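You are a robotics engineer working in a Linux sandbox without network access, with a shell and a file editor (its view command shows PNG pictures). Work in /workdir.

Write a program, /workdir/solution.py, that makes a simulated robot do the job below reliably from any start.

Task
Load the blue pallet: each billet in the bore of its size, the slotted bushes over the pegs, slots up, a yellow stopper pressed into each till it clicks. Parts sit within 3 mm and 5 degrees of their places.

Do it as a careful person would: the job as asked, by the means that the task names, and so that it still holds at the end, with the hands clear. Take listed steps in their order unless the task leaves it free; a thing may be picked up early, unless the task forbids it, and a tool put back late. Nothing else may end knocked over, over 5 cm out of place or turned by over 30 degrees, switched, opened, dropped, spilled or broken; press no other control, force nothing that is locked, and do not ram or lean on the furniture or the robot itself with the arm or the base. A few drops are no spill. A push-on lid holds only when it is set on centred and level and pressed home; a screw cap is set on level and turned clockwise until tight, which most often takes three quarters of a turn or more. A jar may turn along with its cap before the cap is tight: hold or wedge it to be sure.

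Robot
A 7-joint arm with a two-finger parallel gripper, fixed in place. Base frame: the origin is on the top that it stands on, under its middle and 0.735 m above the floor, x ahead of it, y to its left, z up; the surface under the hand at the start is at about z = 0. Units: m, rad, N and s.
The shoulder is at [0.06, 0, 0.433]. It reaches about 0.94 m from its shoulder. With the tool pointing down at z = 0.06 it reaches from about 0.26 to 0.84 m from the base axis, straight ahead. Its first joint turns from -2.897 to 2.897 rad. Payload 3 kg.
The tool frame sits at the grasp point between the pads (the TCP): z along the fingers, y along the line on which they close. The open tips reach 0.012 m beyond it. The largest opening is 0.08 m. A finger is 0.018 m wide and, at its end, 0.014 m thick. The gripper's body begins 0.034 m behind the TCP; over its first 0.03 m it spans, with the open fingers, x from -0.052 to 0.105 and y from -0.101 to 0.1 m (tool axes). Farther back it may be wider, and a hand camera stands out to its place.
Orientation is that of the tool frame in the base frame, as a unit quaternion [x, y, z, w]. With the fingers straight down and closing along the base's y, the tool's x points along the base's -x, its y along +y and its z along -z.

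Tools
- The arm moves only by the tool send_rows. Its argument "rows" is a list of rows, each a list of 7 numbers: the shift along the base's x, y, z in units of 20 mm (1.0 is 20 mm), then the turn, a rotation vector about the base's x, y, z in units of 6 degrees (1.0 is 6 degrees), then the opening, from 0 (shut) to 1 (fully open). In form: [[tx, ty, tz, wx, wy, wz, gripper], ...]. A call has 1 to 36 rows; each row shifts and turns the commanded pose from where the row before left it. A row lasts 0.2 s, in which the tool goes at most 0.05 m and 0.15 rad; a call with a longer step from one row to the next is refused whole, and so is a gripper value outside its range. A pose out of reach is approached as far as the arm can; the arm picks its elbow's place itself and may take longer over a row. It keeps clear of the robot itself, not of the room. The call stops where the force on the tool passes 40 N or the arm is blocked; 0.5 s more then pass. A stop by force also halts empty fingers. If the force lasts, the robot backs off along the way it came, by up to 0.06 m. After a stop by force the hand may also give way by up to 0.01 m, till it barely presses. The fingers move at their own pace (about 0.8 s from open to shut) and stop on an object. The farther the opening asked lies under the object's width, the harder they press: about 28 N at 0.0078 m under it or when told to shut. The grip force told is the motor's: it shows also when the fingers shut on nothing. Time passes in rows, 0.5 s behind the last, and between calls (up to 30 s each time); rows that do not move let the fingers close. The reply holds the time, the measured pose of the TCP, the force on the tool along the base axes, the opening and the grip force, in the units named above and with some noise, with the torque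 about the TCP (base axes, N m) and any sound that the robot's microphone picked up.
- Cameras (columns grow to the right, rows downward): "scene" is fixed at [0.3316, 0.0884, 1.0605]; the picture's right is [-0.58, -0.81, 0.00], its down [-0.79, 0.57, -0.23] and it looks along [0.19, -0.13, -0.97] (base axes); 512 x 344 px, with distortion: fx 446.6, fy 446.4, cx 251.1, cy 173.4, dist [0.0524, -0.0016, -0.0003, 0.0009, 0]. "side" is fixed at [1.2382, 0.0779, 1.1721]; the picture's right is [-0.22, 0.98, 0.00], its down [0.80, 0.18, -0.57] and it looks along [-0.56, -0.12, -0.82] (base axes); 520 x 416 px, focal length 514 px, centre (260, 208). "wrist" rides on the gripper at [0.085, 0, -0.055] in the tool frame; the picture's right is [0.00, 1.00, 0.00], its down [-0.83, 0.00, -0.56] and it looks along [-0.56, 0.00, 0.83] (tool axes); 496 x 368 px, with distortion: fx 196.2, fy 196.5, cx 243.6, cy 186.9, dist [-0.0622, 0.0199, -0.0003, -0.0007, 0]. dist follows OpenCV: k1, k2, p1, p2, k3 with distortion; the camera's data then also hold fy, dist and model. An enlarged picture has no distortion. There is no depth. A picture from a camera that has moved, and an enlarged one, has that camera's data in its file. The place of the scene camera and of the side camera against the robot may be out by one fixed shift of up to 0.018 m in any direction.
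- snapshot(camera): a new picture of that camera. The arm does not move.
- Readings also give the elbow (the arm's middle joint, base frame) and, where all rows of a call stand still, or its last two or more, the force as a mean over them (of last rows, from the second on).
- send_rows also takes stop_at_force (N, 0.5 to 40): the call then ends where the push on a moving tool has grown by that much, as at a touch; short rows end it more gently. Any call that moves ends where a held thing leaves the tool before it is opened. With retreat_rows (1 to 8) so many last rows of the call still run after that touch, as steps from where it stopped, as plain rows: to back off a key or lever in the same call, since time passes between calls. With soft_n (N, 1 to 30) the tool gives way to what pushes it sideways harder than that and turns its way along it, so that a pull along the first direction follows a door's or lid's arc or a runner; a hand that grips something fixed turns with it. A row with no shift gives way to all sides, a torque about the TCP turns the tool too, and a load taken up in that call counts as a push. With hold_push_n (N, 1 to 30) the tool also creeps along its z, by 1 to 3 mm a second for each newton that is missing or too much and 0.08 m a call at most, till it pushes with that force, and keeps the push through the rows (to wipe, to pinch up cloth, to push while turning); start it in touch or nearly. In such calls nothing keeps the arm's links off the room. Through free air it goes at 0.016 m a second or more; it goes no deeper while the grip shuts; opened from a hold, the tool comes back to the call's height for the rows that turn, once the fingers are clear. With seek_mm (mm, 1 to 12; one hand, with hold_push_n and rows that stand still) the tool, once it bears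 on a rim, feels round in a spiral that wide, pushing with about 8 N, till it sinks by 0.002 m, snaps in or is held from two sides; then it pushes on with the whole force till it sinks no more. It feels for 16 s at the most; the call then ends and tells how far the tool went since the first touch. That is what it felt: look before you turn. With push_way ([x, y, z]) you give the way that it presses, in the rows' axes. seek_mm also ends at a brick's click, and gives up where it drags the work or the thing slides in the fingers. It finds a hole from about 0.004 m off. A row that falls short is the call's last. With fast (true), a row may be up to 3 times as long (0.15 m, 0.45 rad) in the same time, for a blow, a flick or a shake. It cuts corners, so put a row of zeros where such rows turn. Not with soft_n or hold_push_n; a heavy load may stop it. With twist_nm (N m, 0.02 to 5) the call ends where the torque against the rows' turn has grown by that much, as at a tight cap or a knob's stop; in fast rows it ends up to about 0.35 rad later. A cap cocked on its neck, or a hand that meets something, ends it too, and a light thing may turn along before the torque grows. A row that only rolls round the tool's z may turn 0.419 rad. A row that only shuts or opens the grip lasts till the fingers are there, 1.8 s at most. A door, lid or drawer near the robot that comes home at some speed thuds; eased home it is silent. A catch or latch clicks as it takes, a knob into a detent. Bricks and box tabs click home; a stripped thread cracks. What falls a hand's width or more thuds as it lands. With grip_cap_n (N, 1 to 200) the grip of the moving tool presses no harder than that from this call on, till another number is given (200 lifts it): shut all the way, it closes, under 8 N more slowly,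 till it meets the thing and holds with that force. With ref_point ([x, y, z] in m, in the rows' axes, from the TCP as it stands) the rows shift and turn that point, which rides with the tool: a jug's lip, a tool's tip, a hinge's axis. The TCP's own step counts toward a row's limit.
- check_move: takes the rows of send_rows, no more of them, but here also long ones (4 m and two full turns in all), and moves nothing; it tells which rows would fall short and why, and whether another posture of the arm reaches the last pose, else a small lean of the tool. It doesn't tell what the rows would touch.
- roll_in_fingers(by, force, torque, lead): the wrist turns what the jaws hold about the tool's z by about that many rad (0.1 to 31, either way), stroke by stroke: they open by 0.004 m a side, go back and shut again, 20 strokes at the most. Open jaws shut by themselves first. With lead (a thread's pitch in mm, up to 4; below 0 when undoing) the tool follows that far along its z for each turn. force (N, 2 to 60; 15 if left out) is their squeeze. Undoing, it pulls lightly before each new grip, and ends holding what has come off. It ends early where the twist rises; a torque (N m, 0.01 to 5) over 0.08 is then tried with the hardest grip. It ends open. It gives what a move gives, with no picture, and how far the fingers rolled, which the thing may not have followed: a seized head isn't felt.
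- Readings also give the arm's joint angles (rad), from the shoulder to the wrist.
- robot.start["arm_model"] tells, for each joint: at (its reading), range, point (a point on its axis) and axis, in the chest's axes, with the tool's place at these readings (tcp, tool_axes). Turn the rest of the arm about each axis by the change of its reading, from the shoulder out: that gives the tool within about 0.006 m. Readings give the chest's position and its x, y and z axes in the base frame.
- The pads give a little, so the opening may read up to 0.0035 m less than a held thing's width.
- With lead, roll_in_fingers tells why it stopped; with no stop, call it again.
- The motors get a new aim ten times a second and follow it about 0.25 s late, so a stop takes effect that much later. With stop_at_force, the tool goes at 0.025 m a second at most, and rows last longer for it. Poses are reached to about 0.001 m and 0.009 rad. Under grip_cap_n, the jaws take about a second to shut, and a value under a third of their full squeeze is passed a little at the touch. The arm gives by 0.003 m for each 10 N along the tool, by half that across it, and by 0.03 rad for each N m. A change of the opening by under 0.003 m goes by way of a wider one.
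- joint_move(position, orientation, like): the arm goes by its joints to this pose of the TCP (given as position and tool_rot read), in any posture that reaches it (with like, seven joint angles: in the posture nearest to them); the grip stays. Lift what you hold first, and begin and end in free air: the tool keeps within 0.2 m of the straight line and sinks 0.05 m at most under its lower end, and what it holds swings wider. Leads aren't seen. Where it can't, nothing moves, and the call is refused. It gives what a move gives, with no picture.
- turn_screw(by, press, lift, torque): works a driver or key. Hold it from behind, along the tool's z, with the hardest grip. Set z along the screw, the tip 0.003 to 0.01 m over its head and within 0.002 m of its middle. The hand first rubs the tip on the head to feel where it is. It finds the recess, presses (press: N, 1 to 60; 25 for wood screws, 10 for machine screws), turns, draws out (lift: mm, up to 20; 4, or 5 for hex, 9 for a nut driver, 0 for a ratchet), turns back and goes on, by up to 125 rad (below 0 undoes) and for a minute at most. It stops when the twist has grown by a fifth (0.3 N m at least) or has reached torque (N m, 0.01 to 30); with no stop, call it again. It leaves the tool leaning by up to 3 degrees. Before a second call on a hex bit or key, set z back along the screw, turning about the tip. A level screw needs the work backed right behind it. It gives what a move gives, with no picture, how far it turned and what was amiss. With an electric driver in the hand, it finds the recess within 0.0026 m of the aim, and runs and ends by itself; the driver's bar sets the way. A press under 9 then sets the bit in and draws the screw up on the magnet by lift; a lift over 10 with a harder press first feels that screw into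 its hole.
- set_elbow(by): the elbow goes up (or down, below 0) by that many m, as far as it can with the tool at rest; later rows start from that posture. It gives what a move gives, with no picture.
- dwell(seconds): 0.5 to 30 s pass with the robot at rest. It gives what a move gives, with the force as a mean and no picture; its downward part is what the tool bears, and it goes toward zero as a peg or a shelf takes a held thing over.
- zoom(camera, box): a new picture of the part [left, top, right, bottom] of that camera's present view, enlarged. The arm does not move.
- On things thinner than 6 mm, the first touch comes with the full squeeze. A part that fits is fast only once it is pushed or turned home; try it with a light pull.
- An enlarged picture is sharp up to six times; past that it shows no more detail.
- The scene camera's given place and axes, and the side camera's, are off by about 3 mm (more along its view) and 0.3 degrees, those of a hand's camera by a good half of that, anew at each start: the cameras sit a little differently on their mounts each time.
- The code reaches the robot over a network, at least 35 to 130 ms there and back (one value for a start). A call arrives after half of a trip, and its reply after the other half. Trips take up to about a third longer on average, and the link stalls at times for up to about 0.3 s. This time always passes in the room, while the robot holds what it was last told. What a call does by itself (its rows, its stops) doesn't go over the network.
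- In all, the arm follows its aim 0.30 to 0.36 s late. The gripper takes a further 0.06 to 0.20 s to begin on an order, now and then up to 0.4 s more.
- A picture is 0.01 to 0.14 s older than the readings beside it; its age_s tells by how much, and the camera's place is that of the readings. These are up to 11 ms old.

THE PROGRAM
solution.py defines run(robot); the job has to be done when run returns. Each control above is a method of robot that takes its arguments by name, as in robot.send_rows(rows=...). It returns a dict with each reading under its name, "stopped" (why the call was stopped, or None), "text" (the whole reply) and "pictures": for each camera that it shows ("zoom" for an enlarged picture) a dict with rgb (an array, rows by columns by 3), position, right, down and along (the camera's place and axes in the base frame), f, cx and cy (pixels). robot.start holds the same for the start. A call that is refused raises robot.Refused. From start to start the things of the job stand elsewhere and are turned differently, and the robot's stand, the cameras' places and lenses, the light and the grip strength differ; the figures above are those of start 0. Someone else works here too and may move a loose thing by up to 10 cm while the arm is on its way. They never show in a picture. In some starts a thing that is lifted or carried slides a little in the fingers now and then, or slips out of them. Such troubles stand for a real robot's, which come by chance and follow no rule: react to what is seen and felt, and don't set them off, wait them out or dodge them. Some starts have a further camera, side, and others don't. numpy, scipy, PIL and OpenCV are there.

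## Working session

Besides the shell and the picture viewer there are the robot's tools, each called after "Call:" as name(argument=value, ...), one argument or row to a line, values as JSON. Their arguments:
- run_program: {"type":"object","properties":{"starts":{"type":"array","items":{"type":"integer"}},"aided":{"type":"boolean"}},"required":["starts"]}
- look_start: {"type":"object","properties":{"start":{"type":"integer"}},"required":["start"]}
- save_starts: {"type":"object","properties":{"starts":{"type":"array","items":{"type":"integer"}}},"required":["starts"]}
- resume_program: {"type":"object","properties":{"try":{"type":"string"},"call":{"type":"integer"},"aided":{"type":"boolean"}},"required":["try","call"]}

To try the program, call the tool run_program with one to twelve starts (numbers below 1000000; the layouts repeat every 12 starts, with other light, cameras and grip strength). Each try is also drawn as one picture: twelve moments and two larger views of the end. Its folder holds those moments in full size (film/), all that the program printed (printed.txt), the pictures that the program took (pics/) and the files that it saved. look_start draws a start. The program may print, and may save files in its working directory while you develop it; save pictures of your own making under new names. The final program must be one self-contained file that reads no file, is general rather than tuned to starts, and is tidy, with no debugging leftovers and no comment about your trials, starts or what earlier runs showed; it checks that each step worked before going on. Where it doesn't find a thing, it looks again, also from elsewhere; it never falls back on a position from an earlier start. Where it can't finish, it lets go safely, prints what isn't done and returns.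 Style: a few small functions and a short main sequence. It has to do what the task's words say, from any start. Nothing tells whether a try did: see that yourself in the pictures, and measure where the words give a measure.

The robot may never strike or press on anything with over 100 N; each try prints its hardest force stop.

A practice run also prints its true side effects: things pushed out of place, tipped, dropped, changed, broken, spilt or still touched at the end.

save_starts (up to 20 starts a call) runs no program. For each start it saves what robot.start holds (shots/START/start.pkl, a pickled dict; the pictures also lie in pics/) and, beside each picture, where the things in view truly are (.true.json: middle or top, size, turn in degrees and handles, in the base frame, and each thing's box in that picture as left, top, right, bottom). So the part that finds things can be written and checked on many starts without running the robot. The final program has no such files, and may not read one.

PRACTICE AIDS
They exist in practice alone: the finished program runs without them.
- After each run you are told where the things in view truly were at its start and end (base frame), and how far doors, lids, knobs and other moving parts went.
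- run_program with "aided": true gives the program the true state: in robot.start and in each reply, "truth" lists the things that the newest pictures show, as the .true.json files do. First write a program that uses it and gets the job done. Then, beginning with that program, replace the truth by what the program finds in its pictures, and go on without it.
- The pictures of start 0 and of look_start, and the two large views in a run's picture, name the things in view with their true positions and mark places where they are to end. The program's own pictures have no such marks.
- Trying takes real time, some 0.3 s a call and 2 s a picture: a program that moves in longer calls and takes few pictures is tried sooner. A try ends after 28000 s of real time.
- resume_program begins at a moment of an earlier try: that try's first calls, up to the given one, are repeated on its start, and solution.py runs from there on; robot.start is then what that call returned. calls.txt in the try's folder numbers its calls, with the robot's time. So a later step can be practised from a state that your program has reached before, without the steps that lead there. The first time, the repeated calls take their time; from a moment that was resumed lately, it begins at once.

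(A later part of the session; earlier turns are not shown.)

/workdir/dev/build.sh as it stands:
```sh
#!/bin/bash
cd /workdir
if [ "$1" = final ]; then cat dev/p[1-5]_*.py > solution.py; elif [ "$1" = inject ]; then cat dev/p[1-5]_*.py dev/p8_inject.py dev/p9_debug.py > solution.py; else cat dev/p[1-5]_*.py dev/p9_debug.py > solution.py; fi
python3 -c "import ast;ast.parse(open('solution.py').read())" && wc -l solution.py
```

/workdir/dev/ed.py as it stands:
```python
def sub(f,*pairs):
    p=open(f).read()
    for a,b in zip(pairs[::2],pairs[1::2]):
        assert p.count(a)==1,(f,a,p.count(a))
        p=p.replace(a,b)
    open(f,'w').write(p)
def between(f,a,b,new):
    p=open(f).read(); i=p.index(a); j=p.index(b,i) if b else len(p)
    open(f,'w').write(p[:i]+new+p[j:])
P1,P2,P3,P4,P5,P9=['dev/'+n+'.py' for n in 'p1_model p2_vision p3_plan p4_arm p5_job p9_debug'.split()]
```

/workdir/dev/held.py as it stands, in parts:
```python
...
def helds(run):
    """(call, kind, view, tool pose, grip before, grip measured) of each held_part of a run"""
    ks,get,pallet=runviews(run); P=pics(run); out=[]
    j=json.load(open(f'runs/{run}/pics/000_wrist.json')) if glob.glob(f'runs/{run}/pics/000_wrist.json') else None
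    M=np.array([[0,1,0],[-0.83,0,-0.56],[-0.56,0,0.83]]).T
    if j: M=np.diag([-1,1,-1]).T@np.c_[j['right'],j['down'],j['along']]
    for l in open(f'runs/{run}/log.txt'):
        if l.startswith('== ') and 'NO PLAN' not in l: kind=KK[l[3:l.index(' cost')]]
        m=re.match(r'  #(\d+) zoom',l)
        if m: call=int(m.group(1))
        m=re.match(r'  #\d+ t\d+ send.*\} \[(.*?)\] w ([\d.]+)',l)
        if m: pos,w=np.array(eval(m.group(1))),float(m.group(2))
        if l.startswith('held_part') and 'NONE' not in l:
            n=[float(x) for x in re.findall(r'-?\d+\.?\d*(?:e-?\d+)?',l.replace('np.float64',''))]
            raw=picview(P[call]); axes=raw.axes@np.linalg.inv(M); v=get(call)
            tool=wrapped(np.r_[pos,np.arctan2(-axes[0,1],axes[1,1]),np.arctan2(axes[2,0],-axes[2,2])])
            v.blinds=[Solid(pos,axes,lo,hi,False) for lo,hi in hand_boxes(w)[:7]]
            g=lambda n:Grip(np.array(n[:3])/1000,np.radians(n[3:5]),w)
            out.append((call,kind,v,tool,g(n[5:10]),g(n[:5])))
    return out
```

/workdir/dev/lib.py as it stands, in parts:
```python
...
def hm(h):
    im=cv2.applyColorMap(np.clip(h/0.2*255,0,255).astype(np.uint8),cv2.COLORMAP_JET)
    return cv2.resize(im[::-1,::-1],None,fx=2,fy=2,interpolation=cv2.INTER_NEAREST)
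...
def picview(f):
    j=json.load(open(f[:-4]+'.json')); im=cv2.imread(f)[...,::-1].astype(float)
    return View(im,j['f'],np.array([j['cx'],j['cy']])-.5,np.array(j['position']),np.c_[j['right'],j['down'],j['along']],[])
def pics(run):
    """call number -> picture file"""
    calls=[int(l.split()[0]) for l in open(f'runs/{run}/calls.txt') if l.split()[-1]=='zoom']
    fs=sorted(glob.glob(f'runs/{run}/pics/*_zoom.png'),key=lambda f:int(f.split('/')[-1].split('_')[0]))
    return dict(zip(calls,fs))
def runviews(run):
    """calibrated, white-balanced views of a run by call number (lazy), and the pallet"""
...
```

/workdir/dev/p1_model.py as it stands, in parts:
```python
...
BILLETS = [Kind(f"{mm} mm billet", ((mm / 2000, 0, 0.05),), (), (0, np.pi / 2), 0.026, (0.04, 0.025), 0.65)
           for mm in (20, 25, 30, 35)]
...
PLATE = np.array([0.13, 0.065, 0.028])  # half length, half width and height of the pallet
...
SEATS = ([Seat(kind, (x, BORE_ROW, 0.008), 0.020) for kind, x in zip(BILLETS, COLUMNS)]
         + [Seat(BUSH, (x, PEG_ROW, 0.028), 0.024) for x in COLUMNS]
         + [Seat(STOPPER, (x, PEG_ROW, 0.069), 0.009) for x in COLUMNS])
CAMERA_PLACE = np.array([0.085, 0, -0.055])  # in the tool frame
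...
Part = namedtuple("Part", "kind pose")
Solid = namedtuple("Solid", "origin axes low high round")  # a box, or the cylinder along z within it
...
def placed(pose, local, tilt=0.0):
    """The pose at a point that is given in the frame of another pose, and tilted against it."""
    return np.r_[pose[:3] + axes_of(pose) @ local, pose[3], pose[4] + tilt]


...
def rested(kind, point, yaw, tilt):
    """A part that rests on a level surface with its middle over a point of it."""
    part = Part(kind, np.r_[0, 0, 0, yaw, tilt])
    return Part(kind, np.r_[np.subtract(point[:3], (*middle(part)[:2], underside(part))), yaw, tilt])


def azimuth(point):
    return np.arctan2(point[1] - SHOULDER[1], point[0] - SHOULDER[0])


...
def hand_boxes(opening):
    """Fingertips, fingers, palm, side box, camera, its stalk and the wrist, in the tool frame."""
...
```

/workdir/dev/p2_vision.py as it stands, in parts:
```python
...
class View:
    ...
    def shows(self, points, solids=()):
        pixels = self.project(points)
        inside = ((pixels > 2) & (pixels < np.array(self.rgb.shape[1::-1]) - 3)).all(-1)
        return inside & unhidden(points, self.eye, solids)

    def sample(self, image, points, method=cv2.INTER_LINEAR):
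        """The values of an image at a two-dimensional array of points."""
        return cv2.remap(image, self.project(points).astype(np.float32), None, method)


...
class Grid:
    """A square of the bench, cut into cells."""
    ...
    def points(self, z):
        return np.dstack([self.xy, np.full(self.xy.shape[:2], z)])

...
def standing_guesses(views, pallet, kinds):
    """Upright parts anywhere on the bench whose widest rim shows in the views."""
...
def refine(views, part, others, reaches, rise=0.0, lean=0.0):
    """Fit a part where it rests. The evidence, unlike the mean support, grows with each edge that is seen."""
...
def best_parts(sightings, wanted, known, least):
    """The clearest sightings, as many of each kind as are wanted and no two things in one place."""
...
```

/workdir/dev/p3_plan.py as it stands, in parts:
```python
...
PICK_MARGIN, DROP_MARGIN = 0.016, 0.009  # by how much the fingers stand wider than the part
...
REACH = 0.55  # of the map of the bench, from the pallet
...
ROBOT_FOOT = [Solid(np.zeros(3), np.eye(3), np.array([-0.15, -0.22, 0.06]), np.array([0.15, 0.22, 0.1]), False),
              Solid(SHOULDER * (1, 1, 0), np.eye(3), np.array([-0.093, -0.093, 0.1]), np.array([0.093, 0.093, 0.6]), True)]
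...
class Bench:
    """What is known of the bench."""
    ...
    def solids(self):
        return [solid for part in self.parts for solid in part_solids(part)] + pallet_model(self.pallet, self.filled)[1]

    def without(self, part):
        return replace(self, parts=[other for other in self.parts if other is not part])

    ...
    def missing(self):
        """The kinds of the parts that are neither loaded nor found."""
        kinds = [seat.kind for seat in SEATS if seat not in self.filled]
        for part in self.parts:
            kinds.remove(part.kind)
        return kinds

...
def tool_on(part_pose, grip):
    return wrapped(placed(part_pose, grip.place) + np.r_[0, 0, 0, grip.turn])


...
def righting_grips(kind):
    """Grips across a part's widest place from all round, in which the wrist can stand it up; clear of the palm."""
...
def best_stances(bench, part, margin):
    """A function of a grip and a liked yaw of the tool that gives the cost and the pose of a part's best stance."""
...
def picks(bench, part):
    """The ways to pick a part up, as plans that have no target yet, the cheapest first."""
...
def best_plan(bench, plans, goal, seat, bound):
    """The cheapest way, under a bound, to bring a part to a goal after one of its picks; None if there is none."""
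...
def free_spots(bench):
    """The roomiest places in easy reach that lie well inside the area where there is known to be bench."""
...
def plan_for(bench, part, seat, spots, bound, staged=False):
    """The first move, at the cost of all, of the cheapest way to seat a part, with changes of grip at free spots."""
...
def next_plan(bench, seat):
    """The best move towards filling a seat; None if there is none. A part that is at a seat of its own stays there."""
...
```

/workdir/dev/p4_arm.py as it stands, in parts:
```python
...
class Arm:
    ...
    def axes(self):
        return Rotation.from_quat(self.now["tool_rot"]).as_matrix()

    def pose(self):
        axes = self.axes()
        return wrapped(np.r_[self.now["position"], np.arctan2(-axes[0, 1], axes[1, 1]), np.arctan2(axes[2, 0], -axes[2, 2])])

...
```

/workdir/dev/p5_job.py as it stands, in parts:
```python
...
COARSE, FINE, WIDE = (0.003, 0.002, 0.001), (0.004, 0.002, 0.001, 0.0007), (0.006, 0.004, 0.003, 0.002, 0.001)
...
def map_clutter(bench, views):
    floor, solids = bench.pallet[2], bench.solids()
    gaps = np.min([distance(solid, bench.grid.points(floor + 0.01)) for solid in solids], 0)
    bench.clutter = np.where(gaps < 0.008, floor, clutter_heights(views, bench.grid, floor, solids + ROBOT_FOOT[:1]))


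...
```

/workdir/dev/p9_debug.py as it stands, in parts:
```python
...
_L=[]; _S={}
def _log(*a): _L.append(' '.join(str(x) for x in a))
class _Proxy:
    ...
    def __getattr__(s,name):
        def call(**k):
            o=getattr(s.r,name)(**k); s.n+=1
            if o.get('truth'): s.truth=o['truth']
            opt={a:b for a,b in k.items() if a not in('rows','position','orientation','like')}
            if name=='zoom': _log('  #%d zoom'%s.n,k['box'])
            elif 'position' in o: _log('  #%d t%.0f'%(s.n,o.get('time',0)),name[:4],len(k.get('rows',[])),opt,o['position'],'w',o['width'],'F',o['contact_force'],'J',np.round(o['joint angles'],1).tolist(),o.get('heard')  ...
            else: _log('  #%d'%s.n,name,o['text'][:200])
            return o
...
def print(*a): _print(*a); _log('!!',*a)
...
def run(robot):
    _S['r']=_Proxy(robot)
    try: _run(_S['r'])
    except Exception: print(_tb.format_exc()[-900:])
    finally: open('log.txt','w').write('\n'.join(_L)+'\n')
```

```bash
cd /workdir; python3 - <<'E'
exec(open('dev/ed.py').read())
sub(P9,"def _log(*a): _L.append(' '.join(str(x) for x in a))","""import resource as _res, faulthandler as _fh
_F=open('log.txt','w',buffering=1); _C=open('crash.txt','w'); _fh.enable(_C)
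def _log(*a): _F.write(' '.join(str(x) for x in a)+'\\n')""",
"    finally: open('log.txt','w').write('\\n'.join(_L)+'\\n')","    finally: _log('END rss',_res.getrusage(0).ru_maxrss//1024,'cpu',_t.process_time(),'limits',[_res.getrlimit(k) for k in (_res.RLIMIT_AS,_res.RLIMIT_CPU,_res.RLIMIT_DATA)])",
"_log('  #%d zoom'%s.n,k['box'])","_log('  #%d zoom'%s.n,k['box'],'rss',_res.getrusage(0).ru_maxrss//1024)")
E
dev/build.sh; free -m; cat /sys/fs/cgroup/memory.max /sys/fs/cgroup/memory.events 2>/dev/null; dmesg 2>/dev/null | tail -3
```

```text
1393 solution.py
               total        used        free      shared  buff/cache   available
Mem:            3984         316        3732          13         120        3668
Swap:              0           0           0
```

Call:
run_program(
  starts=[116],
)

```text
start 116: the program ran to its end; ended at 602 s after 327 calls; force stops 0; side effects: none; picture: runs/023_start116/film.png
truly, at the start (base frame, m): thirty five millimetre billet middle [0.68, 0.386, 0.025], turned 9.0 degrees; thirty millimetre billet middle [0.499, 0.509, 0.025], turned 9.0 degrees; twenty five millimetre billet middle [0.482, 0.219, 0.025], turned 33.0 degrees; twenty millimetre billet middle [0.412, 0.599, 0.025], turned 63.0 degrees; slotted bush middle [0.426, 0.529, 0.025], turned 85.0 degrees; slotted bush middle [0.162, 0.198, 0.025], turned -116.0 degrees; slotted bush middle [0.308, 0.149, 0.025], turned 101.0 degrees; slotted bush middle [0.167, 0.278, 0.025], turned -168.0 degrees; bush stopper middle [0.442, 0.279, 0.013], turned 22.0 degrees; bush stopper middle [0.508, 0.63, 0.013], turned -32.0 degrees; bush stopper middle [0.362, 0.244, 0.013], turned 143.0 degrees; bush stopper middle [0.249, 0.167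, 0.013], turned -65.0 degrees; pulse button middle [0.528, 0.097, 0.075], slid to -0.0 (shut 0.0, open 0.004); demagnetiser power switch middle [0.581, 0.044, 0.081], turned to 0.0 degrees (shut 0.0, open 60.0); bore plug middle [0.424, 0.12, 0.018], turned 135.0 degrees; bore plug middle [0.385, 0.11, 0.018], turned 135.0 degrees
truly, at the end (base frame, m): thirty five millimetre billet middle [0.373, 0.45, 0.033], turned -28.0 degrees; thirty millimetre billet middle [0.329, 0.405, 0.033], turned 16.0 degrees; twenty five millimetre billet middle [0.286, 0.362, 0.033], turned 34.0 degrees; twenty millimetre billet middle [0.243, 0.317, 0.033], turned 64.0 degrees; slotted bush middle [0.287, 0.273, 0.053], turned 80.0 degrees; slotted bush middle [0.418, 0.406, 0.053], turned -104.0 degrees; slotted bush middle [0.331, 0.317, 0.053], turned 104.0 degrees; slotted bush middle [0.375, 0.361, 0.053], turned -173.0 degrees; bush stopper middle [0.287, 0.273, 0.082], turned 21.0 degrees; bush stopper middle [0.375, 0.361, 0.082], turned -38.0 degrees; bush stopper middle [0.331, 0.317, 0.082], turned 138.0 degrees; bush stopper middle [0.418, 0.406, 0.082], turned -58.0 degrees; parts pallet middle [0.329, 0.362, 0.026], turned -135.0 degrees; bore plug middle [0.424, 0.12, 0.018], turned 135.0 degrees; bore plug middle [0.385, 0.11, 0.018], turned 135.0 degrees; pulse button middle [0.528, 0.097, 0.075], slid to -0.0 (shut 0.0, open 0.004)
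truly, parts that move: pulse button slides from 0 (shut) to 4 (open) mm: -0 at the start, -0 to -0 on the way, -0 at the end; demagnetiser power switch turns from 0 (shut) to 60 (open) degrees: 0 at the start, 0 to 0 on the way, 0 at the end; comparator head slides from 0 (shut) to 42 (open) mm: 0.3 at the start, 0.3 to 0.3 on the way, 0.3 at the end; vice jaw slides from 0 (shut) to 36 (open) mm: 0 at the start, 0 to 0 on the way, 0 at the end; vice crank turns from 0 (shut) to 3240 (open) degrees: 0 at the start, 0 to 0 on the way, 0 at the end
Looking again: the slotted bush is no longer where it was
Looking again: row 1 steps farther than a row can; nothing moved
The pallet is loaded.
```

```bash
cd /workdir; L=runs/023_start116/log.txt; tail -1 $L; grep -n "row 1 steps" $L; grep -B14 -A8 "row 1 steps" $L | cut -c1-260; grep -o "#[0-9]* zoom.*rss.*" $L | awk '{print $1,$NF}' | awk '$2!=p{printf "%s:%s ",$1,$2; p=$2}'; cat runs/023_start116/crash.txt
```

```text
END rss 762 cpu 108.034345244 limits [(-1, -1), (-1, -1), (-1, -1)]
361:!! Looking again: row 1 steps farther than a row can; nothing moved
best_route ('z', [338, 315, 291, 268, 244, 221, 197, 174, 160, 79], 'strain 0.71') (1.0s)
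  #208 t378 send 24 {} [0.0963, 0.2653, 0.0799] w 0.0462 F [0.3, -0.3, 0.1] J [1.3, 0.6, 0.2, 2.4, -0.3, 1.0, 0.1]  
  #209 zoom [155, 132, 331, 263] rss 546
refine sl [ 0.   0.2 -0.   0.   0. ] 0.76/67  
refine sl [ 1.  -0.7 -0.   0.   0. ] 0.43/5  
refine sl [-1.2  0.7 -0.   0.   0. ] 0.63/41  
refine sl [ 1.3 -2.  -0.   0.   0. ] 0.73/61  
refine sl [ 3.2 -0.9 -0.   0.  -0. ] 0.67/49  
refine sl [ 0.2 -1.4 -0.   0.   0. ] 0.53/25  
refine sl [-0.8 -1.4  0.   0.   0. ] 0.54/26  
  #210 t382 send 8 {'soft_n': 20, 'stop_at_force': 6} [0.1016, 0.2192, 0.0417] w 0.0462 F [-0.6, 0.1, -0.1] J [1.3, 0.7, 0.1, 2.5, -0.3, 0.8, 0.1]  
  #211 t384 send 1 {} [0.1016, 0.2193, 0.0417] w 0.0292 F [0.1, -0.7, 0.1] J [1.3, 0.7, 0.1, 2.5, -0.3, 0.8, 0.1]  
best_route ('z', [165, 165, 81, 66, 75, 75, 86, 88, 88, 105, 105, 105, 105, 105, 105, 105, 105, 84, 84, 79, 74, 68, 68, 78, 78, 61, 64, 64, 64, 61, 61], 'strain 0.65') (0.7s)
  #212 t385 send 36 {} [0.1001, 0.2316, 0.0662] w 0.0292 F [-0.2, -0.2, -2.3] J [1.3, 0.6, 0.1, 2.5, -0.3, 0.9, 0.1]  
!! Looking again: row 1 steps farther than a row can; nothing moved
  #213 t388 send 15 {'stop_at_force': 5} [0.1004, 0.2312, 0.0416] w 0.0292 F [0.3, 0.5, 0.6] J [1.3, 0.7, 0.1, 2.5, -0.3, 0.9, 0.1]  STOP stopped in row 8: the force on the tool changed by as much as was asked; the commanded pose now lies on the ro
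  #214 t389 send 1 {} [0.1004, 0.2312, 0.0415] w 0.0385 F [0.5, 0.3, 0.5] J [1.3, 0.7, 0.1, 2.5, -0.3, 0.9, 0.1]  
  #215 t390 send 6 {} [0.0959, 0.2761, 0.0799] w 0.0385 F [0.1, 0.3, 0.5] J [1.3, 0.6, 0.2, 2.4, -0.3, 1.0, 0.1]  
  #216 t392 send 4 {} [0.0973, 0.2761, 0.1599] w 0.0385 F [-0.7, 0.3, 0.7] J [1.3, 0.4, 0.2, 2.5, -0.2, 1.2, 0.0]  
  #217 t394 send 6 {} [0.0962, 0.2757, 0.3398] w 0.0385 F [-0.5, 0.2, -0.1] J [1.2, -0.1, 0.3, 2.5, -0.1, 1.6, -0.1]  
  #218 t397 send 11 {} [0.4802, 0.063, 0.3379] w 0.0385 F [0.3, 0.7, 0.0] J [0.6, -0.1, -0.4, 2.4, -0.3, 1.1, -0.5]  
  #219 zoom [86, 6, 400, 239] rss 546
  #220 t399 send 5 {} [0.5633, 0.1741, 0.3394] w 0.0385 F [-0.4, 0.5, -0.8] J [0.7, 0.2, -0.4, 2.0, -0.1, 1.2, -0.5]  
#2:91 #4:160 #13:175 #45:361 #56:546 #275:548 #286:586 #308:762 
```

```bash
cd /workdir; sed -n '108,120p;160,184p' runs/022_start114/log.txt | sed 's/array//g; s/np.float64//g' | cut -c1-260; cat > dev/t32.py <<'E'
exec(open('dev/lib.py').read())
P=pics('022_start114'); ks=[k for k in P if 100<k<125]; print(ks)
def near(k): 
    v=picview(P[k]); return v.shows(np.array([0.715,-0.327,0.015]))
ks=[k for k in P if 70<k<125 and near(k)]; print(ks)
ims=[cv2.resize(cv2.imread(P[k]),(496,368)) for k in (ks[:3]+ks[-3:])]
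cv2.imwrite('dev/a.png',np.vstack([np.hstack(ims[:3]),np.hstack(ims[3:])]))
E
OMP_NUM_THREADS=1 timeout 300 python3 dev/t32.py
```

```text
refine 30 [-1.8 -3.3 -0.   0.   0. ] 0.82/50  
refine 30 [ 2.1 -3.3 -0.   0.   0. ] 0.82/50  
refine 30 [ 4.1  0.1 -0.   0.   0. ] 0.82/50  
refine 30 [ 2.1  3.5 -0.   0.   0. ] 0.82/50  
refine 30 [-1.8  3.6 -0.   0.   0. ] 0.82/50  
  #68 t129 send 7 {'soft_n': 20, 'stop_at_force': 6} [0.6839, -0.2054, 0.0384] w 0.0453 F [1.0, 0.1, -0.3] J [-0.2, 1.0, -0.2, 1.6, 0.3, 0.5, -0.7]  
  #69 t131 send 1 {} [0.6839, -0.2053, 0.0384] w 0.0296 F [0.3, 0.3, -0.5] J [-0.2, 1.0, -0.2, 1.6, 0.3, 0.5, -0.7]  
best_route ('z', [138, 138, 138, 100, 65, 58, 58, 58, 58, 58, 58, 58, 58, 91, 91, 91, 91, 91, 91, 91, 91, 91, 91, 91], 'strain 0.70') (0.7s)
  #70 t134 send 34 {} [0.6322, -0.1536, 0.092] w 0.0002 F [-0.9, -0.1, 0.8] J [-0.1, 0.7, -0.2, 2.0, 0.2, 0.4, -0.6]  STOP stopped in row 12: the held thing left the tool; the commanded pose is now the measured one
!! Looking again: the part has slipped out of the fingers
  #71 t136 send 1 {} [0.6318, -0.1539, 0.0917] w 0.0099 F [1.0, -0.4, -0.6] J [-0.1, 0.7, -0.2, 2.0, 0.2, 0.4, -0.6]  
  #72 t138 send 6 {} [0.6306, -0.1545, 0.1506] w 0.0099 F [0.2, 0.1, 1.0] J [-0.1, 0.6, -0.2, 2.0, 0.2, 0.5, -0.6]  
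  #73 t139 send 3 {} [0.6311, -0.1535, 0.1605] w 0.0099 F [1.1, -0.2, -0.4] J [-0.1, 0.6, -0.2, 2.0, 0.2, 0.5, -0.6]  
  #111 t186 send 7 {} [0.7668, -0.0544, 0.3602] w 0.0099 F [-0.3, -0.8, 0.1] J [0.1, 0.6, -0.3, 1.4, 0.1, 1.2, -0.2]  
  #112 zoom [106, 20, 205, 93]
best_parts [('30[0.75, -0.237, 0.008, 4.363, 0.566]', 0.37, 13), ('30[0.748, -0.232, 0.013, 4.656, 1.1]', 0.44, 6), ('30[0.746, -0.277, 0.016, 7.849, 1.156]', 0.41, 4)] (0.0s)
inspect (([ 0.6779, -0.2171,  0.0004]), []) (1.6s)
  #113 t190 send 9 {} [0.5178, -0.2713, 0.3384] w 0.0099 F [0.5, 0.1, 0.1] J [-0.1, 0.2, -0.4, 2.0, -0.1, 1.2, -0.5]  
  #114 zoom [172, 115, 270, 188]
  #115 t192 send 5 {} [0.664, -0.2612, 0.3415] w 0.0099 F [-0.3, 0.4, 0.8] J [-0.1, 0.6, -0.4, 1.4, 0.1, 1.4, -0.5]  
  #116 zoom [171, 26, 269, 99]
  #117 t195 send 8 {} [0.3799, -0.2818, 0.3418] w 0.0099 F [0.2, 0.3, -0.2] J [-0.1, -0.1, -0.5, 2.4, -0.3, 1.1, -0.5]  
  #118 zoom [176, 177, 274, 250]
best_parts [('30[0.515, -0.33, 0.015, 1.628, 1.571]', 0.47, 15), ('30[0.512, -0.28, 0.015, 4.772, 1.571]', 0.47, 14), ('30[0.477, -0.33, 0.015, 1.595, 1.571]', 0.44, 8)] (0.0s)
inspect (([ 0.4899, -0.3171,  0.0004]), []) (2.3s)
  #119 t200 send 9 {} [0.7135, -0.2554, 0.3597] w 0.0099 F [0.2, -0.1, 0.1] J [-0.1, 0.6, -0.4, 1.4, 0.2, 1.2, -0.5]  
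  #120 zoom [172, 77, 270, 150]
  #121 t201 send 4 {} [0.6644, -0.2619, 0.3423] w 0.0099 F [-0.6, -0.3, 0.2] J [-0.1, 0.6, -0.4, 1.4, 0.1, 1.4, -0.5]  
  #122 zoom [177, 143, 275, 216]
  #123 t204 send 7 {} [0.768, -0.0546, 0.3611] w 0.0099 F [-0.5, 0.8, 0.4] J [0.1, 0.6, -0.3, 1.4, 0.2, 1.2, -0.2]  
  #124 zoom [66, 39, 164, 112]
best_parts [('30[0.702, -0.349, 0.015, 1.044, 1.571]', 0.72, 66), ('30[0.727, -0.306, 0.015, 4.186, 1.571]', 0.72, 66), ('30[0.703, -0.349, 0.014, 1.057, 1.536]', 0.63, 50)] (0.0s)
inspect (([ 0.7139, -0.2971,  0.0004]), ['30[0.702, -0.349, 0.015, 1.044, 1.571]']) (2.3s)
find_parts (['sl[0.468, 0.129, 0.0, -0.0, 0.0]', '35[0.679, -0.015, 0.0, 0.0, -0.0]', 'sl[0.215, 0.108, 0.0, -0.0, -0.0]', 'sl[0.447, -0.126, 0.0, 0.0, 0.0]', 'st[0.537, -0.077, 0.0, 0.0, 0.0]', 'sl[0.187, 0.052, 0.0, -0.0, -0.0]', 'st[0.629, 0.049, 0.0, 0.0, 
next_plan 
== NO PLAN 30 mm billet (24.4s)
next_plan 
== 35 mm billet cost 0.54 [ 0.6794 -0.0149  0.0004 -0.024   0.    ] grip [ 0.  0. 38.] [0. 0.] [ 0.5331  0.0551  0.0084 -0.4077  0.    ] SEAT (0.8s)
[102, 104, 106, 108, 110, 112, 114, 116, 118, 120, 122, 124]
[80, 82, 84, 86, 120, 122, 124]
```

View /workdir/dev/a.png

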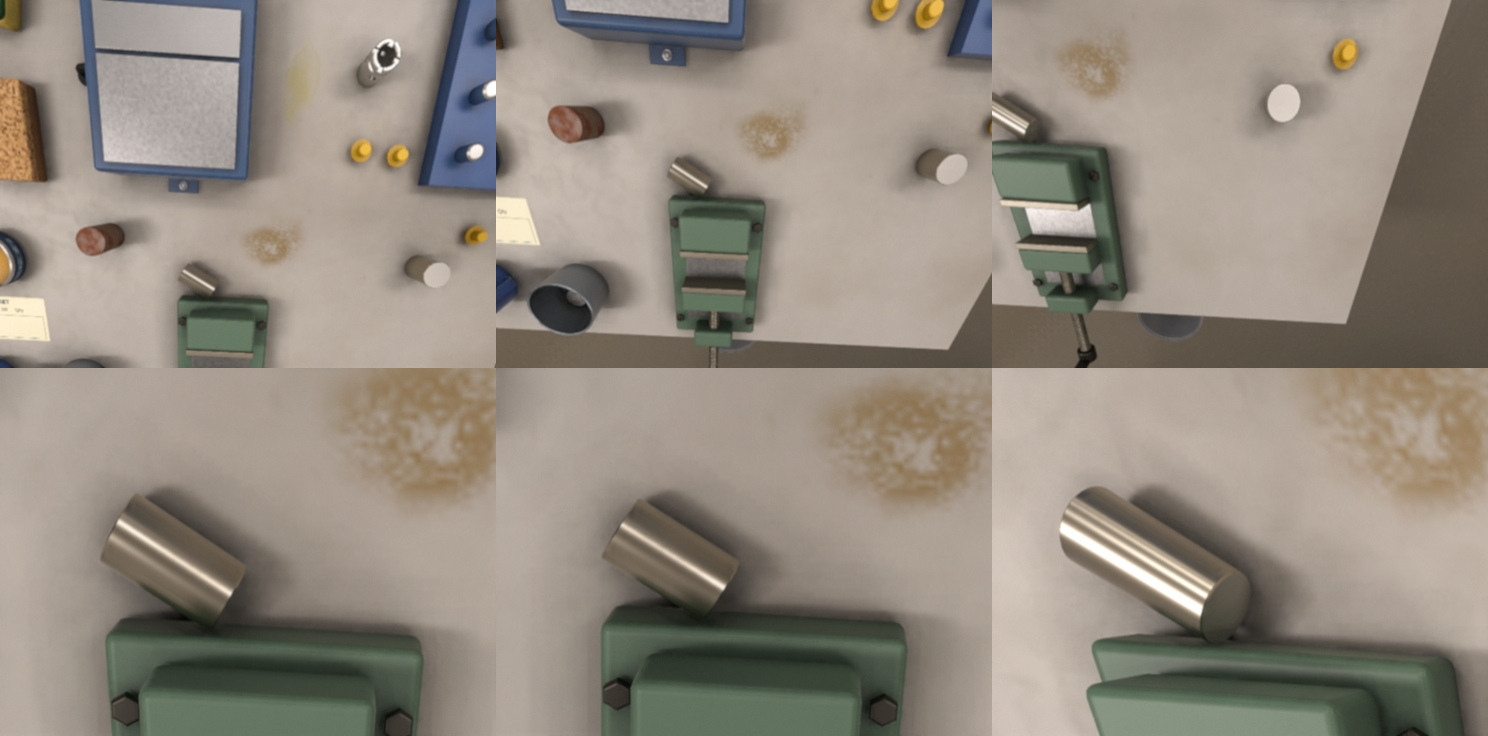

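```bash
cd /workdir; cat > dev/bench.py <<'E'
import re
def surveys(run):
    """the call numbers of the pictures of each survey of a run"""
    out,cur=[],[]
    for l in open(f'runs/{run}/log.txt'):
        m=re.match(r'  #(\d+) zoom \[(\d+), \d+, (\d+)',l)
        if m: cur.append((int(m.group(1)),int(m.group(3))-int(m.group(2))))
        if l.startswith('track_pallet') and len(cur)>=12 and all(w>280 for _,w in cur[-12:]):
            ks=[k for k,w in cur]; n=16 if len(ks)>=16 and all(w>280 for _,w in cur[-16:]) else 12
            out.append(ks[-n:])
        if l.startswith('track_pallet'): cur=[]
    return out
def blinded(v,w=0.08):
    M=np.array([[0,1,0],[-0.83,0,-0.56],[-0.56,0,0.83]]).T
    return v
def first_bench(run):
    ks,get0,pallet=runviews(run); P=pics(run)
    j=json.load(open(f'runs/{run}/pics/000_wrist.json')); M=np.diag([-1,1,-1]).T@np.c_[j['right'],j['down'],j['along']]
    def get(k,w=0.08):
        v=get0(k); raw=picview(P[k]); axes=raw.axes@np.linalg.inv(M)
        v.blinds=[Solid(raw.eye-axes@CAMERA_PLACE,axes,lo,hi,False) for lo,hi in hand_boxes(w)[:7]]; return v
    b=Bench(pallet,Grid(pallet,REACH,0.004),[placed(pallet, PLATE * (x, y, 0))[:2] for x in (-1, 1) for y in (-1, 1)],lost=pallet)
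    V0=[get(k) for k in ks[5:21]]
    g=standing_guesses(V0,pallet,list(dict.fromkeys(b.missing())))
    b.parts=best_parts([refine(V0,x,b.solids()+ROBOT_FOOT,COARSE) for x in g],b.missing(),[],0.52)
    b.first_views=V0; b.ground+=[p.pose[:2] for p in b.parts]; map_clutter(b,V0); b.fixtures=b.clutter
    return b,get
def ortho(b,V):
    P=b.grid.points(0); st=np.array([np.where(v.shows(P)[...,None],v.sample(v.smooth,P),np.nan) for v in V])
    im=np.nan_to_num(np.nanmedian(st,0))[...,::-1]
    return cv2.resize(np.clip(im,0,255).astype(np.uint8)[::-1,::-1],None,fx=2,fy=2)
E
cat > dev/t33.py <<'E'
exec(open('dev/lib.py').read()); exec(open('dev/bench.py').read())
run='022_start114'
b,get=first_bench(run); S=surveys(run); print(S[:3])
a=hm(b.clutter); o=ortho(b,b.first_views)
b.parts=[p for p in b.parts if p.kind not in BILLETS[:3]]+[Part(BILLETS[2],np.array([0.702, -0.349, 0.015, 1.044, 1.571]))]; b.filled=SEATS[:2]
map_clutter(b,[get(k) for k in S[1]])
cv2.imwrite('dev/a.png',np.hstack([o,a,hm(b.clutter)]))
for p in picks(b,b.parts[-1])[:6]: print(p.cost,p.source,p.grip)
E
OMP_NUM_THREADS=1 timeout 300 python3 -W ignore dev/t33.py
```

```text
[[13, 15, 17, 19, 21, 23, 25, 27, 29, 31, 33, 35, 37, 39, 41, 43], [76, 78, 80, 82, 84, 86, 88, 90, 92, 94, 96, 98, 100, 102, 104, 106], [143, 145, 147, 149, 151, 153, 155, 157, 159, 161, 163, 165, 167, 169, 171, 173]]
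8.173421183147292 [ 0.7271 -0.3058  0.015   4.1856  1.5706] Grip(place=array([-0.0069,  0.    ,  0.044 ]), turn=(0, np.float64(-1.0471975511965976)), width=0.03)
8.340815451007801 [ 0.7271 -0.3058  0.015   4.1856  1.5706] Grip(place=array([-0.0072,  0.    ,  0.0435]), turn=(0, np.float64(-1.117010721276371)), width=0.03)
8.373271632009837 [ 0.7271 -0.3058  0.015   4.1856  1.5706] Grip(place=array([-0.0052,  0.    ,  0.043 ]), turn=(0, np.float64(-1.0471975511965976)), width=0.03)
8.64593960989638 [ 0.7271 -0.3058  0.015   4.1856  1.5706] Grip(place=array([-0.0054,  0.    ,  0.0426]), turn=(0, np.float64(-1.117010721276371)), width=0.03)
8.829329293554684 [ 0.7271 -0.3058  0.015   4.1856  1.5706] Grip(place=array([-0.0026,  0.    ,  0.0415]), turn=(0, np.float64(-1.0471975511965976)), width=0.03)
9.098639056750548 [ 0.7271 -0.3058  0.015   4.1856  1.5706] Grip(place=array([-0.0027,  0.    ,  0.0413]), turn=(0, np.float64(-1.117010721276371)), width=0.03)
```

View /workdir/dev/a.png

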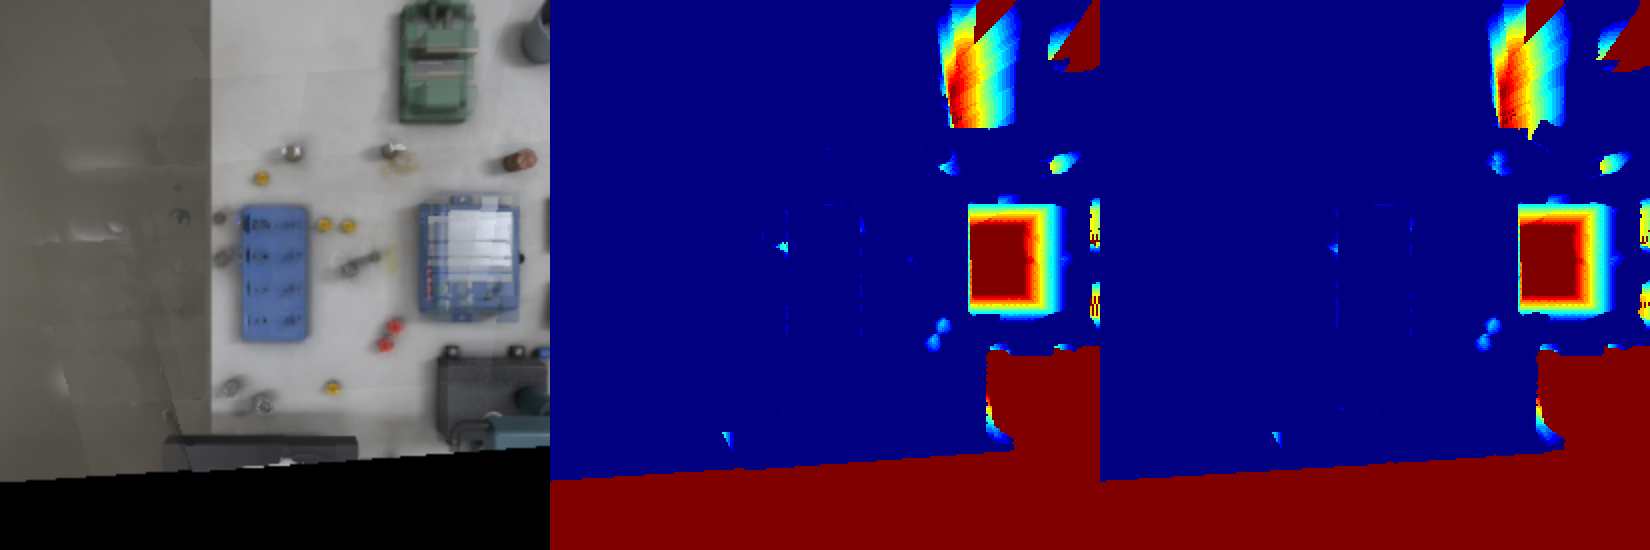

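```bash
cd /workdir; cat >> dev/t33.py <<'E'
t=time.time(); p=next_plan(b,SEATS[2]); print(p and (p.cost,p.source,p.grip,p.target),time.time()-t)
part=b.parts[-1]; sp=free_spots(b.without(part)); print(sp)
pl=picks(b,part); print([(round(p.cost,1),np.round(np.degrees(p.grip.turn)).tolist(),round(np.degrees(tool_on(p.source,p.grip)[4]))) for p in pl if p.cost<40][:40])
for spot in sp:
    for turn in (-2.2, -3.1, -1.3, 0.5, -0.4, 1.4):
        rest=rested(part.kind,spot,azimuth(spot)+turn,np.pi/2); q=best_plan(b,pl,rest,None,40)
        on=q and plan_for(b.without(part),rest,SEATS[2],[spot],40,staged=True)
        print(np.round(spot,2),turn,q and round(q.cost,1),on and round(on.cost,1))
E
OMP_NUM_THREADS=1 timeout 500 python3 -W ignore dev/t33.py | tail -28 | cut -c1-900; grep -n "^find_parts" runs/022_start114/log.txt | sed -n 2p | sed 's/np.float64//g' | cut -c1-700
```

```text
9.098639056750548 [ 0.7271 -0.3058  0.015   4.1856  1.5706] Grip(place=array([-0.0027,  0.    ,  0.0413]), turn=(0, np.float64(-1.117010721276371)), width=0.03)
None 25.57911992073059
[array([ 0.6309, -0.1129,  0.    ]), array([ 0.3629, -0.1089,  0.    ]), array([ 0.4869, -0.0809,  0.    ]), array([ 0.4949, -0.1529,  0.    ])]
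[(np.float64(8.2), [0.0, -60.0], 30), (np.float64(8.3), [0.0, -64.0], 26), (np.float64(8.4), [0.0, -60.0], 30), (np.float64(8.6), [0.0, -64.0], 26), (np.float64(8.8), [0.0, -60.0], 30), (np.float64(9.1), [0.0, -64.0], 26), (np.float64(9.2), [0.0, -56.0], 34), (np.float64(9.4), [0.0, -56.0], 34), (np.float64(9.4), [0.0, -56.0], 34), (np.float64(9.4), [0.0, 124.0], 34), (np.float64(9.6), [0.0, 88.0], -2), (np.float64(9.6), [0.0, 92.0], 2), (np.float64(9.6), [0.0, 88.0], -2), (np.float64(9.6), [0.0, -56.0], 34), (np.float64(9.6), [0.0, 124.0], 34), (np.float64(9.7), [0.0, 92.0], 2), (np.float64(9.9), [0.0, -56.0], 34), (np.float64(9.9), [0.0, 88.0], -2), (np.float64(10.0), [0.0, 92.0], 2), (np.float64(10.0), [0.0, -96.0], -6), (np.float64(10.0), [0.0, 84.0], -6), (np.float64(10.1), [0.0, -96.0], -6), (np.float64(10.1), [0.0, 84.0], -6), (np.float64(10.2), [0.0, 96.0], 6), (np.float64(10.3),
[ 0.63 -0.11  0.  ] -2.2 9.8 None
[ 0.63 -0.11  0.  ] -3.1 9.7 None
[ 0.63 -0.11  0.  ] -1.3 8.8 None
[ 0.63 -0.11  0.  ] 0.5 10.0 None
[ 0.63 -0.11  0.  ] -0.4 9.3 None
[ 0.63 -0.11  0.  ] 1.4 9.4 None
[ 0.36 -0.11  0.  ] -2.2 10.3 None
[ 0.36 -0.11  0.  ] -3.1 11.9 None
[ 0.36 -0.11  0.  ] -1.3 9.6 None
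[ 0.36 -0.11  0.  ] 0.5 12.0 None
[ 0.36 -0.11  0.  ] -0.4 11.1 None
[ 0.36 -0.11  0.  ] 1.4 10.4 None
[ 0.49 -0.08  0.  ] -2.2 10.3 None
[ 0.49 -0.08  0.  ] -3.1 12.2 None
[ 0.49 -0.08  0.  ] -1.3 11.2 None
[ 0.49 -0.08  0.  ] 0.5 11.5 None
[ 0.49 -0.08  0.  ] -0.4 12.0 None
[ 0.49 -0.08  0.  ] 1.4 9.9 None
[ 0.49 -0.15  0.  ] -2.2 8.8 None
[ 0.49 -0.15  0.  ] -3.1 11.4 None
[ 0.49 -0.15  0.  ] -1.3 12.7 None
[ 0.49 -0.15  0.  ] 0.5 10.8 None
[ 0.49 -0.15  0.  ] -0.4 10.4 None
[ 0.49 -0.15  0.  ] 1.4 10.9 None
180:find_parts (['sl[0.468, 0.129, 0.0, -0.0, 0.0]', '35[0.679, -0.015, 0.0, 0.0, -0.0]', 'sl[0.215, 0.108, 0.0, -0.0, -0.0]', 'sl[0.447, -0.126, 0.0, 0.0, 0.0]', 'st[0.537, -0.077, 0.0, 0.0, 0.0]', 'sl[0.187, 0.052, 0.0, -0.0, -0.0]', 'st[0.629, 0.049, 0.0, 0.0, 0.0]', 'st[0.214, -0.093, 0.0, 0.0, -0.0]', 'st[0.534, -0.124, 0.0, 0.0, 0.0]', '30[0.702, -0.349, 0.015, 1.044, 1.571]'], 'MISSING', []) (12.6s)
```

```bash
cd /workdir; cat > dev/t34.py <<'E'
exec(open('dev/lib.py').read()); exec(open('dev/bench.py').read())
run='022_start114'
b,get=first_bench(run); S=surveys(run)
b.parts=[p for p in b.parts if p.kind not in BILLETS[:3]]+[Part(BILLETS[2],np.array([0.702, -0.349, 0.015, 1.044, 1.571]))]; b.filled=SEATS[:2]
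map_clutter(b,[get(k) for k in S[1]])
part=b.parts[-1]; o=b.without(part); sp=free_spots(o)
for spot in sp:
    up=rested(part.kind,spot,0,0); on=plan_for(o,up,SEATS[2],[spot],40,staged=True); print(spot,'upright',on and on.cost)
    for turn in (-2.2, -3.1, -1.3):
        rest=rested(part.kind,spot,azimuth(spot)+turn,np.pi/2); pl=picks(o,rest)
        q=best_plan(o,pl,up,None,40); print('  ',turn,pl[0].cost,q and q.cost)
    bs=best_stances(o,up,DROP_MARGIN)
    print([(round(np.degrees(g.turn[1])),round(float(bs(g,0)[0]),1)) for c,g in righting_grips(part.kind) if c==0 and 0.5<g.turn[1]<1.4])
    print([(round(np.degrees(p.grip.turn[1])),round(float(p.cost),1)) for p in pl if 0.5<p.grip.turn[1]<1.4 and p.cost<99][:12])
E
OMP_NUM_THREADS=1 timeout 500 python3 -W ignore dev/t34.py | cut -c1-400
```

```text
[ 0.6309 -0.1129  0.    ] upright 0.5471922711330681
   -2.2 1.0753767553332831 None
   -3.1 1.022871185518418 None
   -1.3 1.110106209486087 None
[(32, 0.0), (36, 0.0), (40, 0.0), (44, 0.0), (48, 0.1), (52, 0.5), (56, 0.8), (60, inf), (64, inf), (68, inf), (72, inf), (76, inf), (80, inf), (32, 0.1), (36, 0.1), (40, 0.1), (44, 0.6), (48, 1.0), (52, inf), (56, inf), (60, inf), (64, inf), (68, inf), (72, inf), (76, inf), (80, inf)]
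[(80, 1.3), (80, 1.3), (80, 1.3), (80, 1.3), (76, 1.4), (76, 1.4), (80, 1.4), (80, 1.4), (72, 1.4), (72, 1.4), (76, 1.4), (76, 1.4)]
[ 0.3629 -0.1089  0.    ] upright 0.663774884852603
   -2.2 1.1683586976856348 None
   -3.1 2.9190023670177316 None
   -1.3 1.7598760960373772 None
[(32, 0.1), (36, 0.3), (40, 0.7), (44, 1.8), (48, inf), (52, inf), (56, inf), (60, inf), (64, inf), (68, inf), (72, inf), (76, inf), (80, inf), (32, 0.9), (36, 1.1), (40, 11.7), (44, inf), (48, inf), (52, inf), (56, inf), (60, inf), (64, inf), (68, inf), (72, inf), (76, inf), (80, inf)]
[(80, 4.5), (80, 5.0), (80, 5.3), (76, 5.4), (76, 5.8), (76, 6.4), (72, 6.6), (72, 7.2), (68, 7.6), (68, 7.9), (64, 8.0), (68, 8.8)]
[ 0.4869 -0.0809  0.    ] upright 0.6439527715086292
   -2.2 1.9921023884348394 None
   -3.1 2.868238517044412 None
   -1.3 3.918865409834954 None
[(32, 0.4), (36, 0.3), (40, 0.4), (44, 1.1), (48, 2.0), (52, inf), (56, inf), (60, inf), (64, inf), (68, inf), (72, inf), (76, inf), (80, inf), (32, 3.8), (36, inf), (40, inf), (44, inf), (48, inf), (52, inf), (56, inf), (60, inf), (64, inf), (68, inf), (72, inf), (76, inf), (80, inf)]
[]
[ 0.4949 -0.1529  0.    ] upright 1.1840623556378937
   -2.2 1.3246861786101134 None
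   -3.1 2.191239356450432 None
   -1.3 1.3553310349896046 None
[(32, 0.7), (36, 0.7), (40, 0.7), (44, 0.5), (48, 0.2), (52, 0.3), (56, 0.8), (60, 2.7), (64, 9.6), (68, 12.6), (72, inf), (76, inf), (80, inf), (32, 1.0), (36, 1.2), (40, 1.5), (44, 2.7), (48, 2.3), (52, 11.2), (56, inf), (60, inf), (64, inf), (68, inf), (72, inf), (76, inf), (80, inf)]
[]
```

```bash
cd /workdir; python3 - <<'E'
import re,glob
import numpy as np
hi=[];n=0
for d in sorted(glob.glob('runs/02[123]_start*')):
    try: L=open(d+'/log.txt').read().split('\n')
    except: continue
    w=None
    for i,l in enumerate(L):
        if l.startswith('== ') and 'NO PLAN' not in l: head=l
        m=re.match(r'  #\d+ t\d+ send (\d+) .*\} \[(.*?)\] w ([\d.]+)',l)
        if m: rows,pos=int(m.group(1)),eval(m.group(2))
        if l.startswith('best_route') and L[i-1].startswith('  #') and rows==1:
            z=eval(l[l.index('['):l.index(']')+1]); n+=1
            top=max(z[0]-1000*pos[2],0); allz=max(z)-1000*pos[2]; end=z[-1]-1000*pos[2]
            if top>45 or allz>end+30: hi.append(1); print(d[5:],head[3:8],np.round(pos[:2],2),'start +%d max +%d end +%d'%(top,allz,end),'SLIP' if 'left the tool' in L[i+1] else '')
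print(len(hi),n)
E
```

```text
021_start101 slott [0.19 0.05] start +49 max +49 end +19 
021_start102 25 mm [0.55 0.13] start +69 max +81 end +52 
021_start102 30 mm [ 0.68 -0.2 ] start +49 max +81 end +52 
021_start102 stopp [ 0.21 -0.09] start +20 max +63 end +20 
021_start103 35 mm [ 0.72 -0.03] start +69 max +69 end +52 
021_start103 slott [0.5  0.12] start +51 max +81 end +74 
021_start105 30 mm [ 0.6  -0.28] start +18 max +73 end +18 
021_start106 slott [0.44 0.08] start +49 max +82 end +75 
021_start106 slott [ 0.16 -0.06] start +49 max +60 end +19 
021_start106 stopp [0.23 0.02] start +19 max +50 end +18 
021_start107 20 mm [0.51 0.07] start +52 max +52 end +51 
021_start108 25 mm [ 0.72 -0.04] start +38 max +78 end +42 
021_start108 30 mm [0.6  0.08] start +52 max +52 end +52 
021_start109 35 mm [ 0.49 -0.52] start +52 max +52 end +52 
021_start110 slott [0.53 0.07] start +52 max +82 end +75 
021_start111 stopp [0.16 0.22] start +87 max +87 end +19 
022_start114 30 mm [ 0.68 -0.21] start +99 max +99 end +52 SLIP
022_start115 slott [0.5  0.12] start +52 max +82 end +75 
022_start118 slott [0.44 0.08] start +49 max +82 end +75 
022_start118 stopp [0.23 0.02] start +37 max +76 end +19 
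022_start119 20 mm [0.51 0.07] start +60 max +60 end +53 
022_start119 slott [0.64 0.08] start +99 max +99 end +74 
022_start119 slott [0.51 0.06] start +52 max +82 end +75 
022_start120 30 mm [0.6  0.08] start +60 max +70 end +53 
022_start120 stopp [ 0.51 -0.19] start +98 max +98 end +44 
022_start121 35 mm [ 0.49 -0.52] start +51 max +51 end +51 
022_start121 stopp [ 0.28 -0.57] start +109 max +109 end +20 
022_start122 slott [0.53 0.08] start +52 max +82 end +74 
022_start122 slott [ 0.3  -0.04] start +49 max +74 end +74 
023_start116 slott [0.1  0.22] start +123 max +123 end +19 
30 341
```

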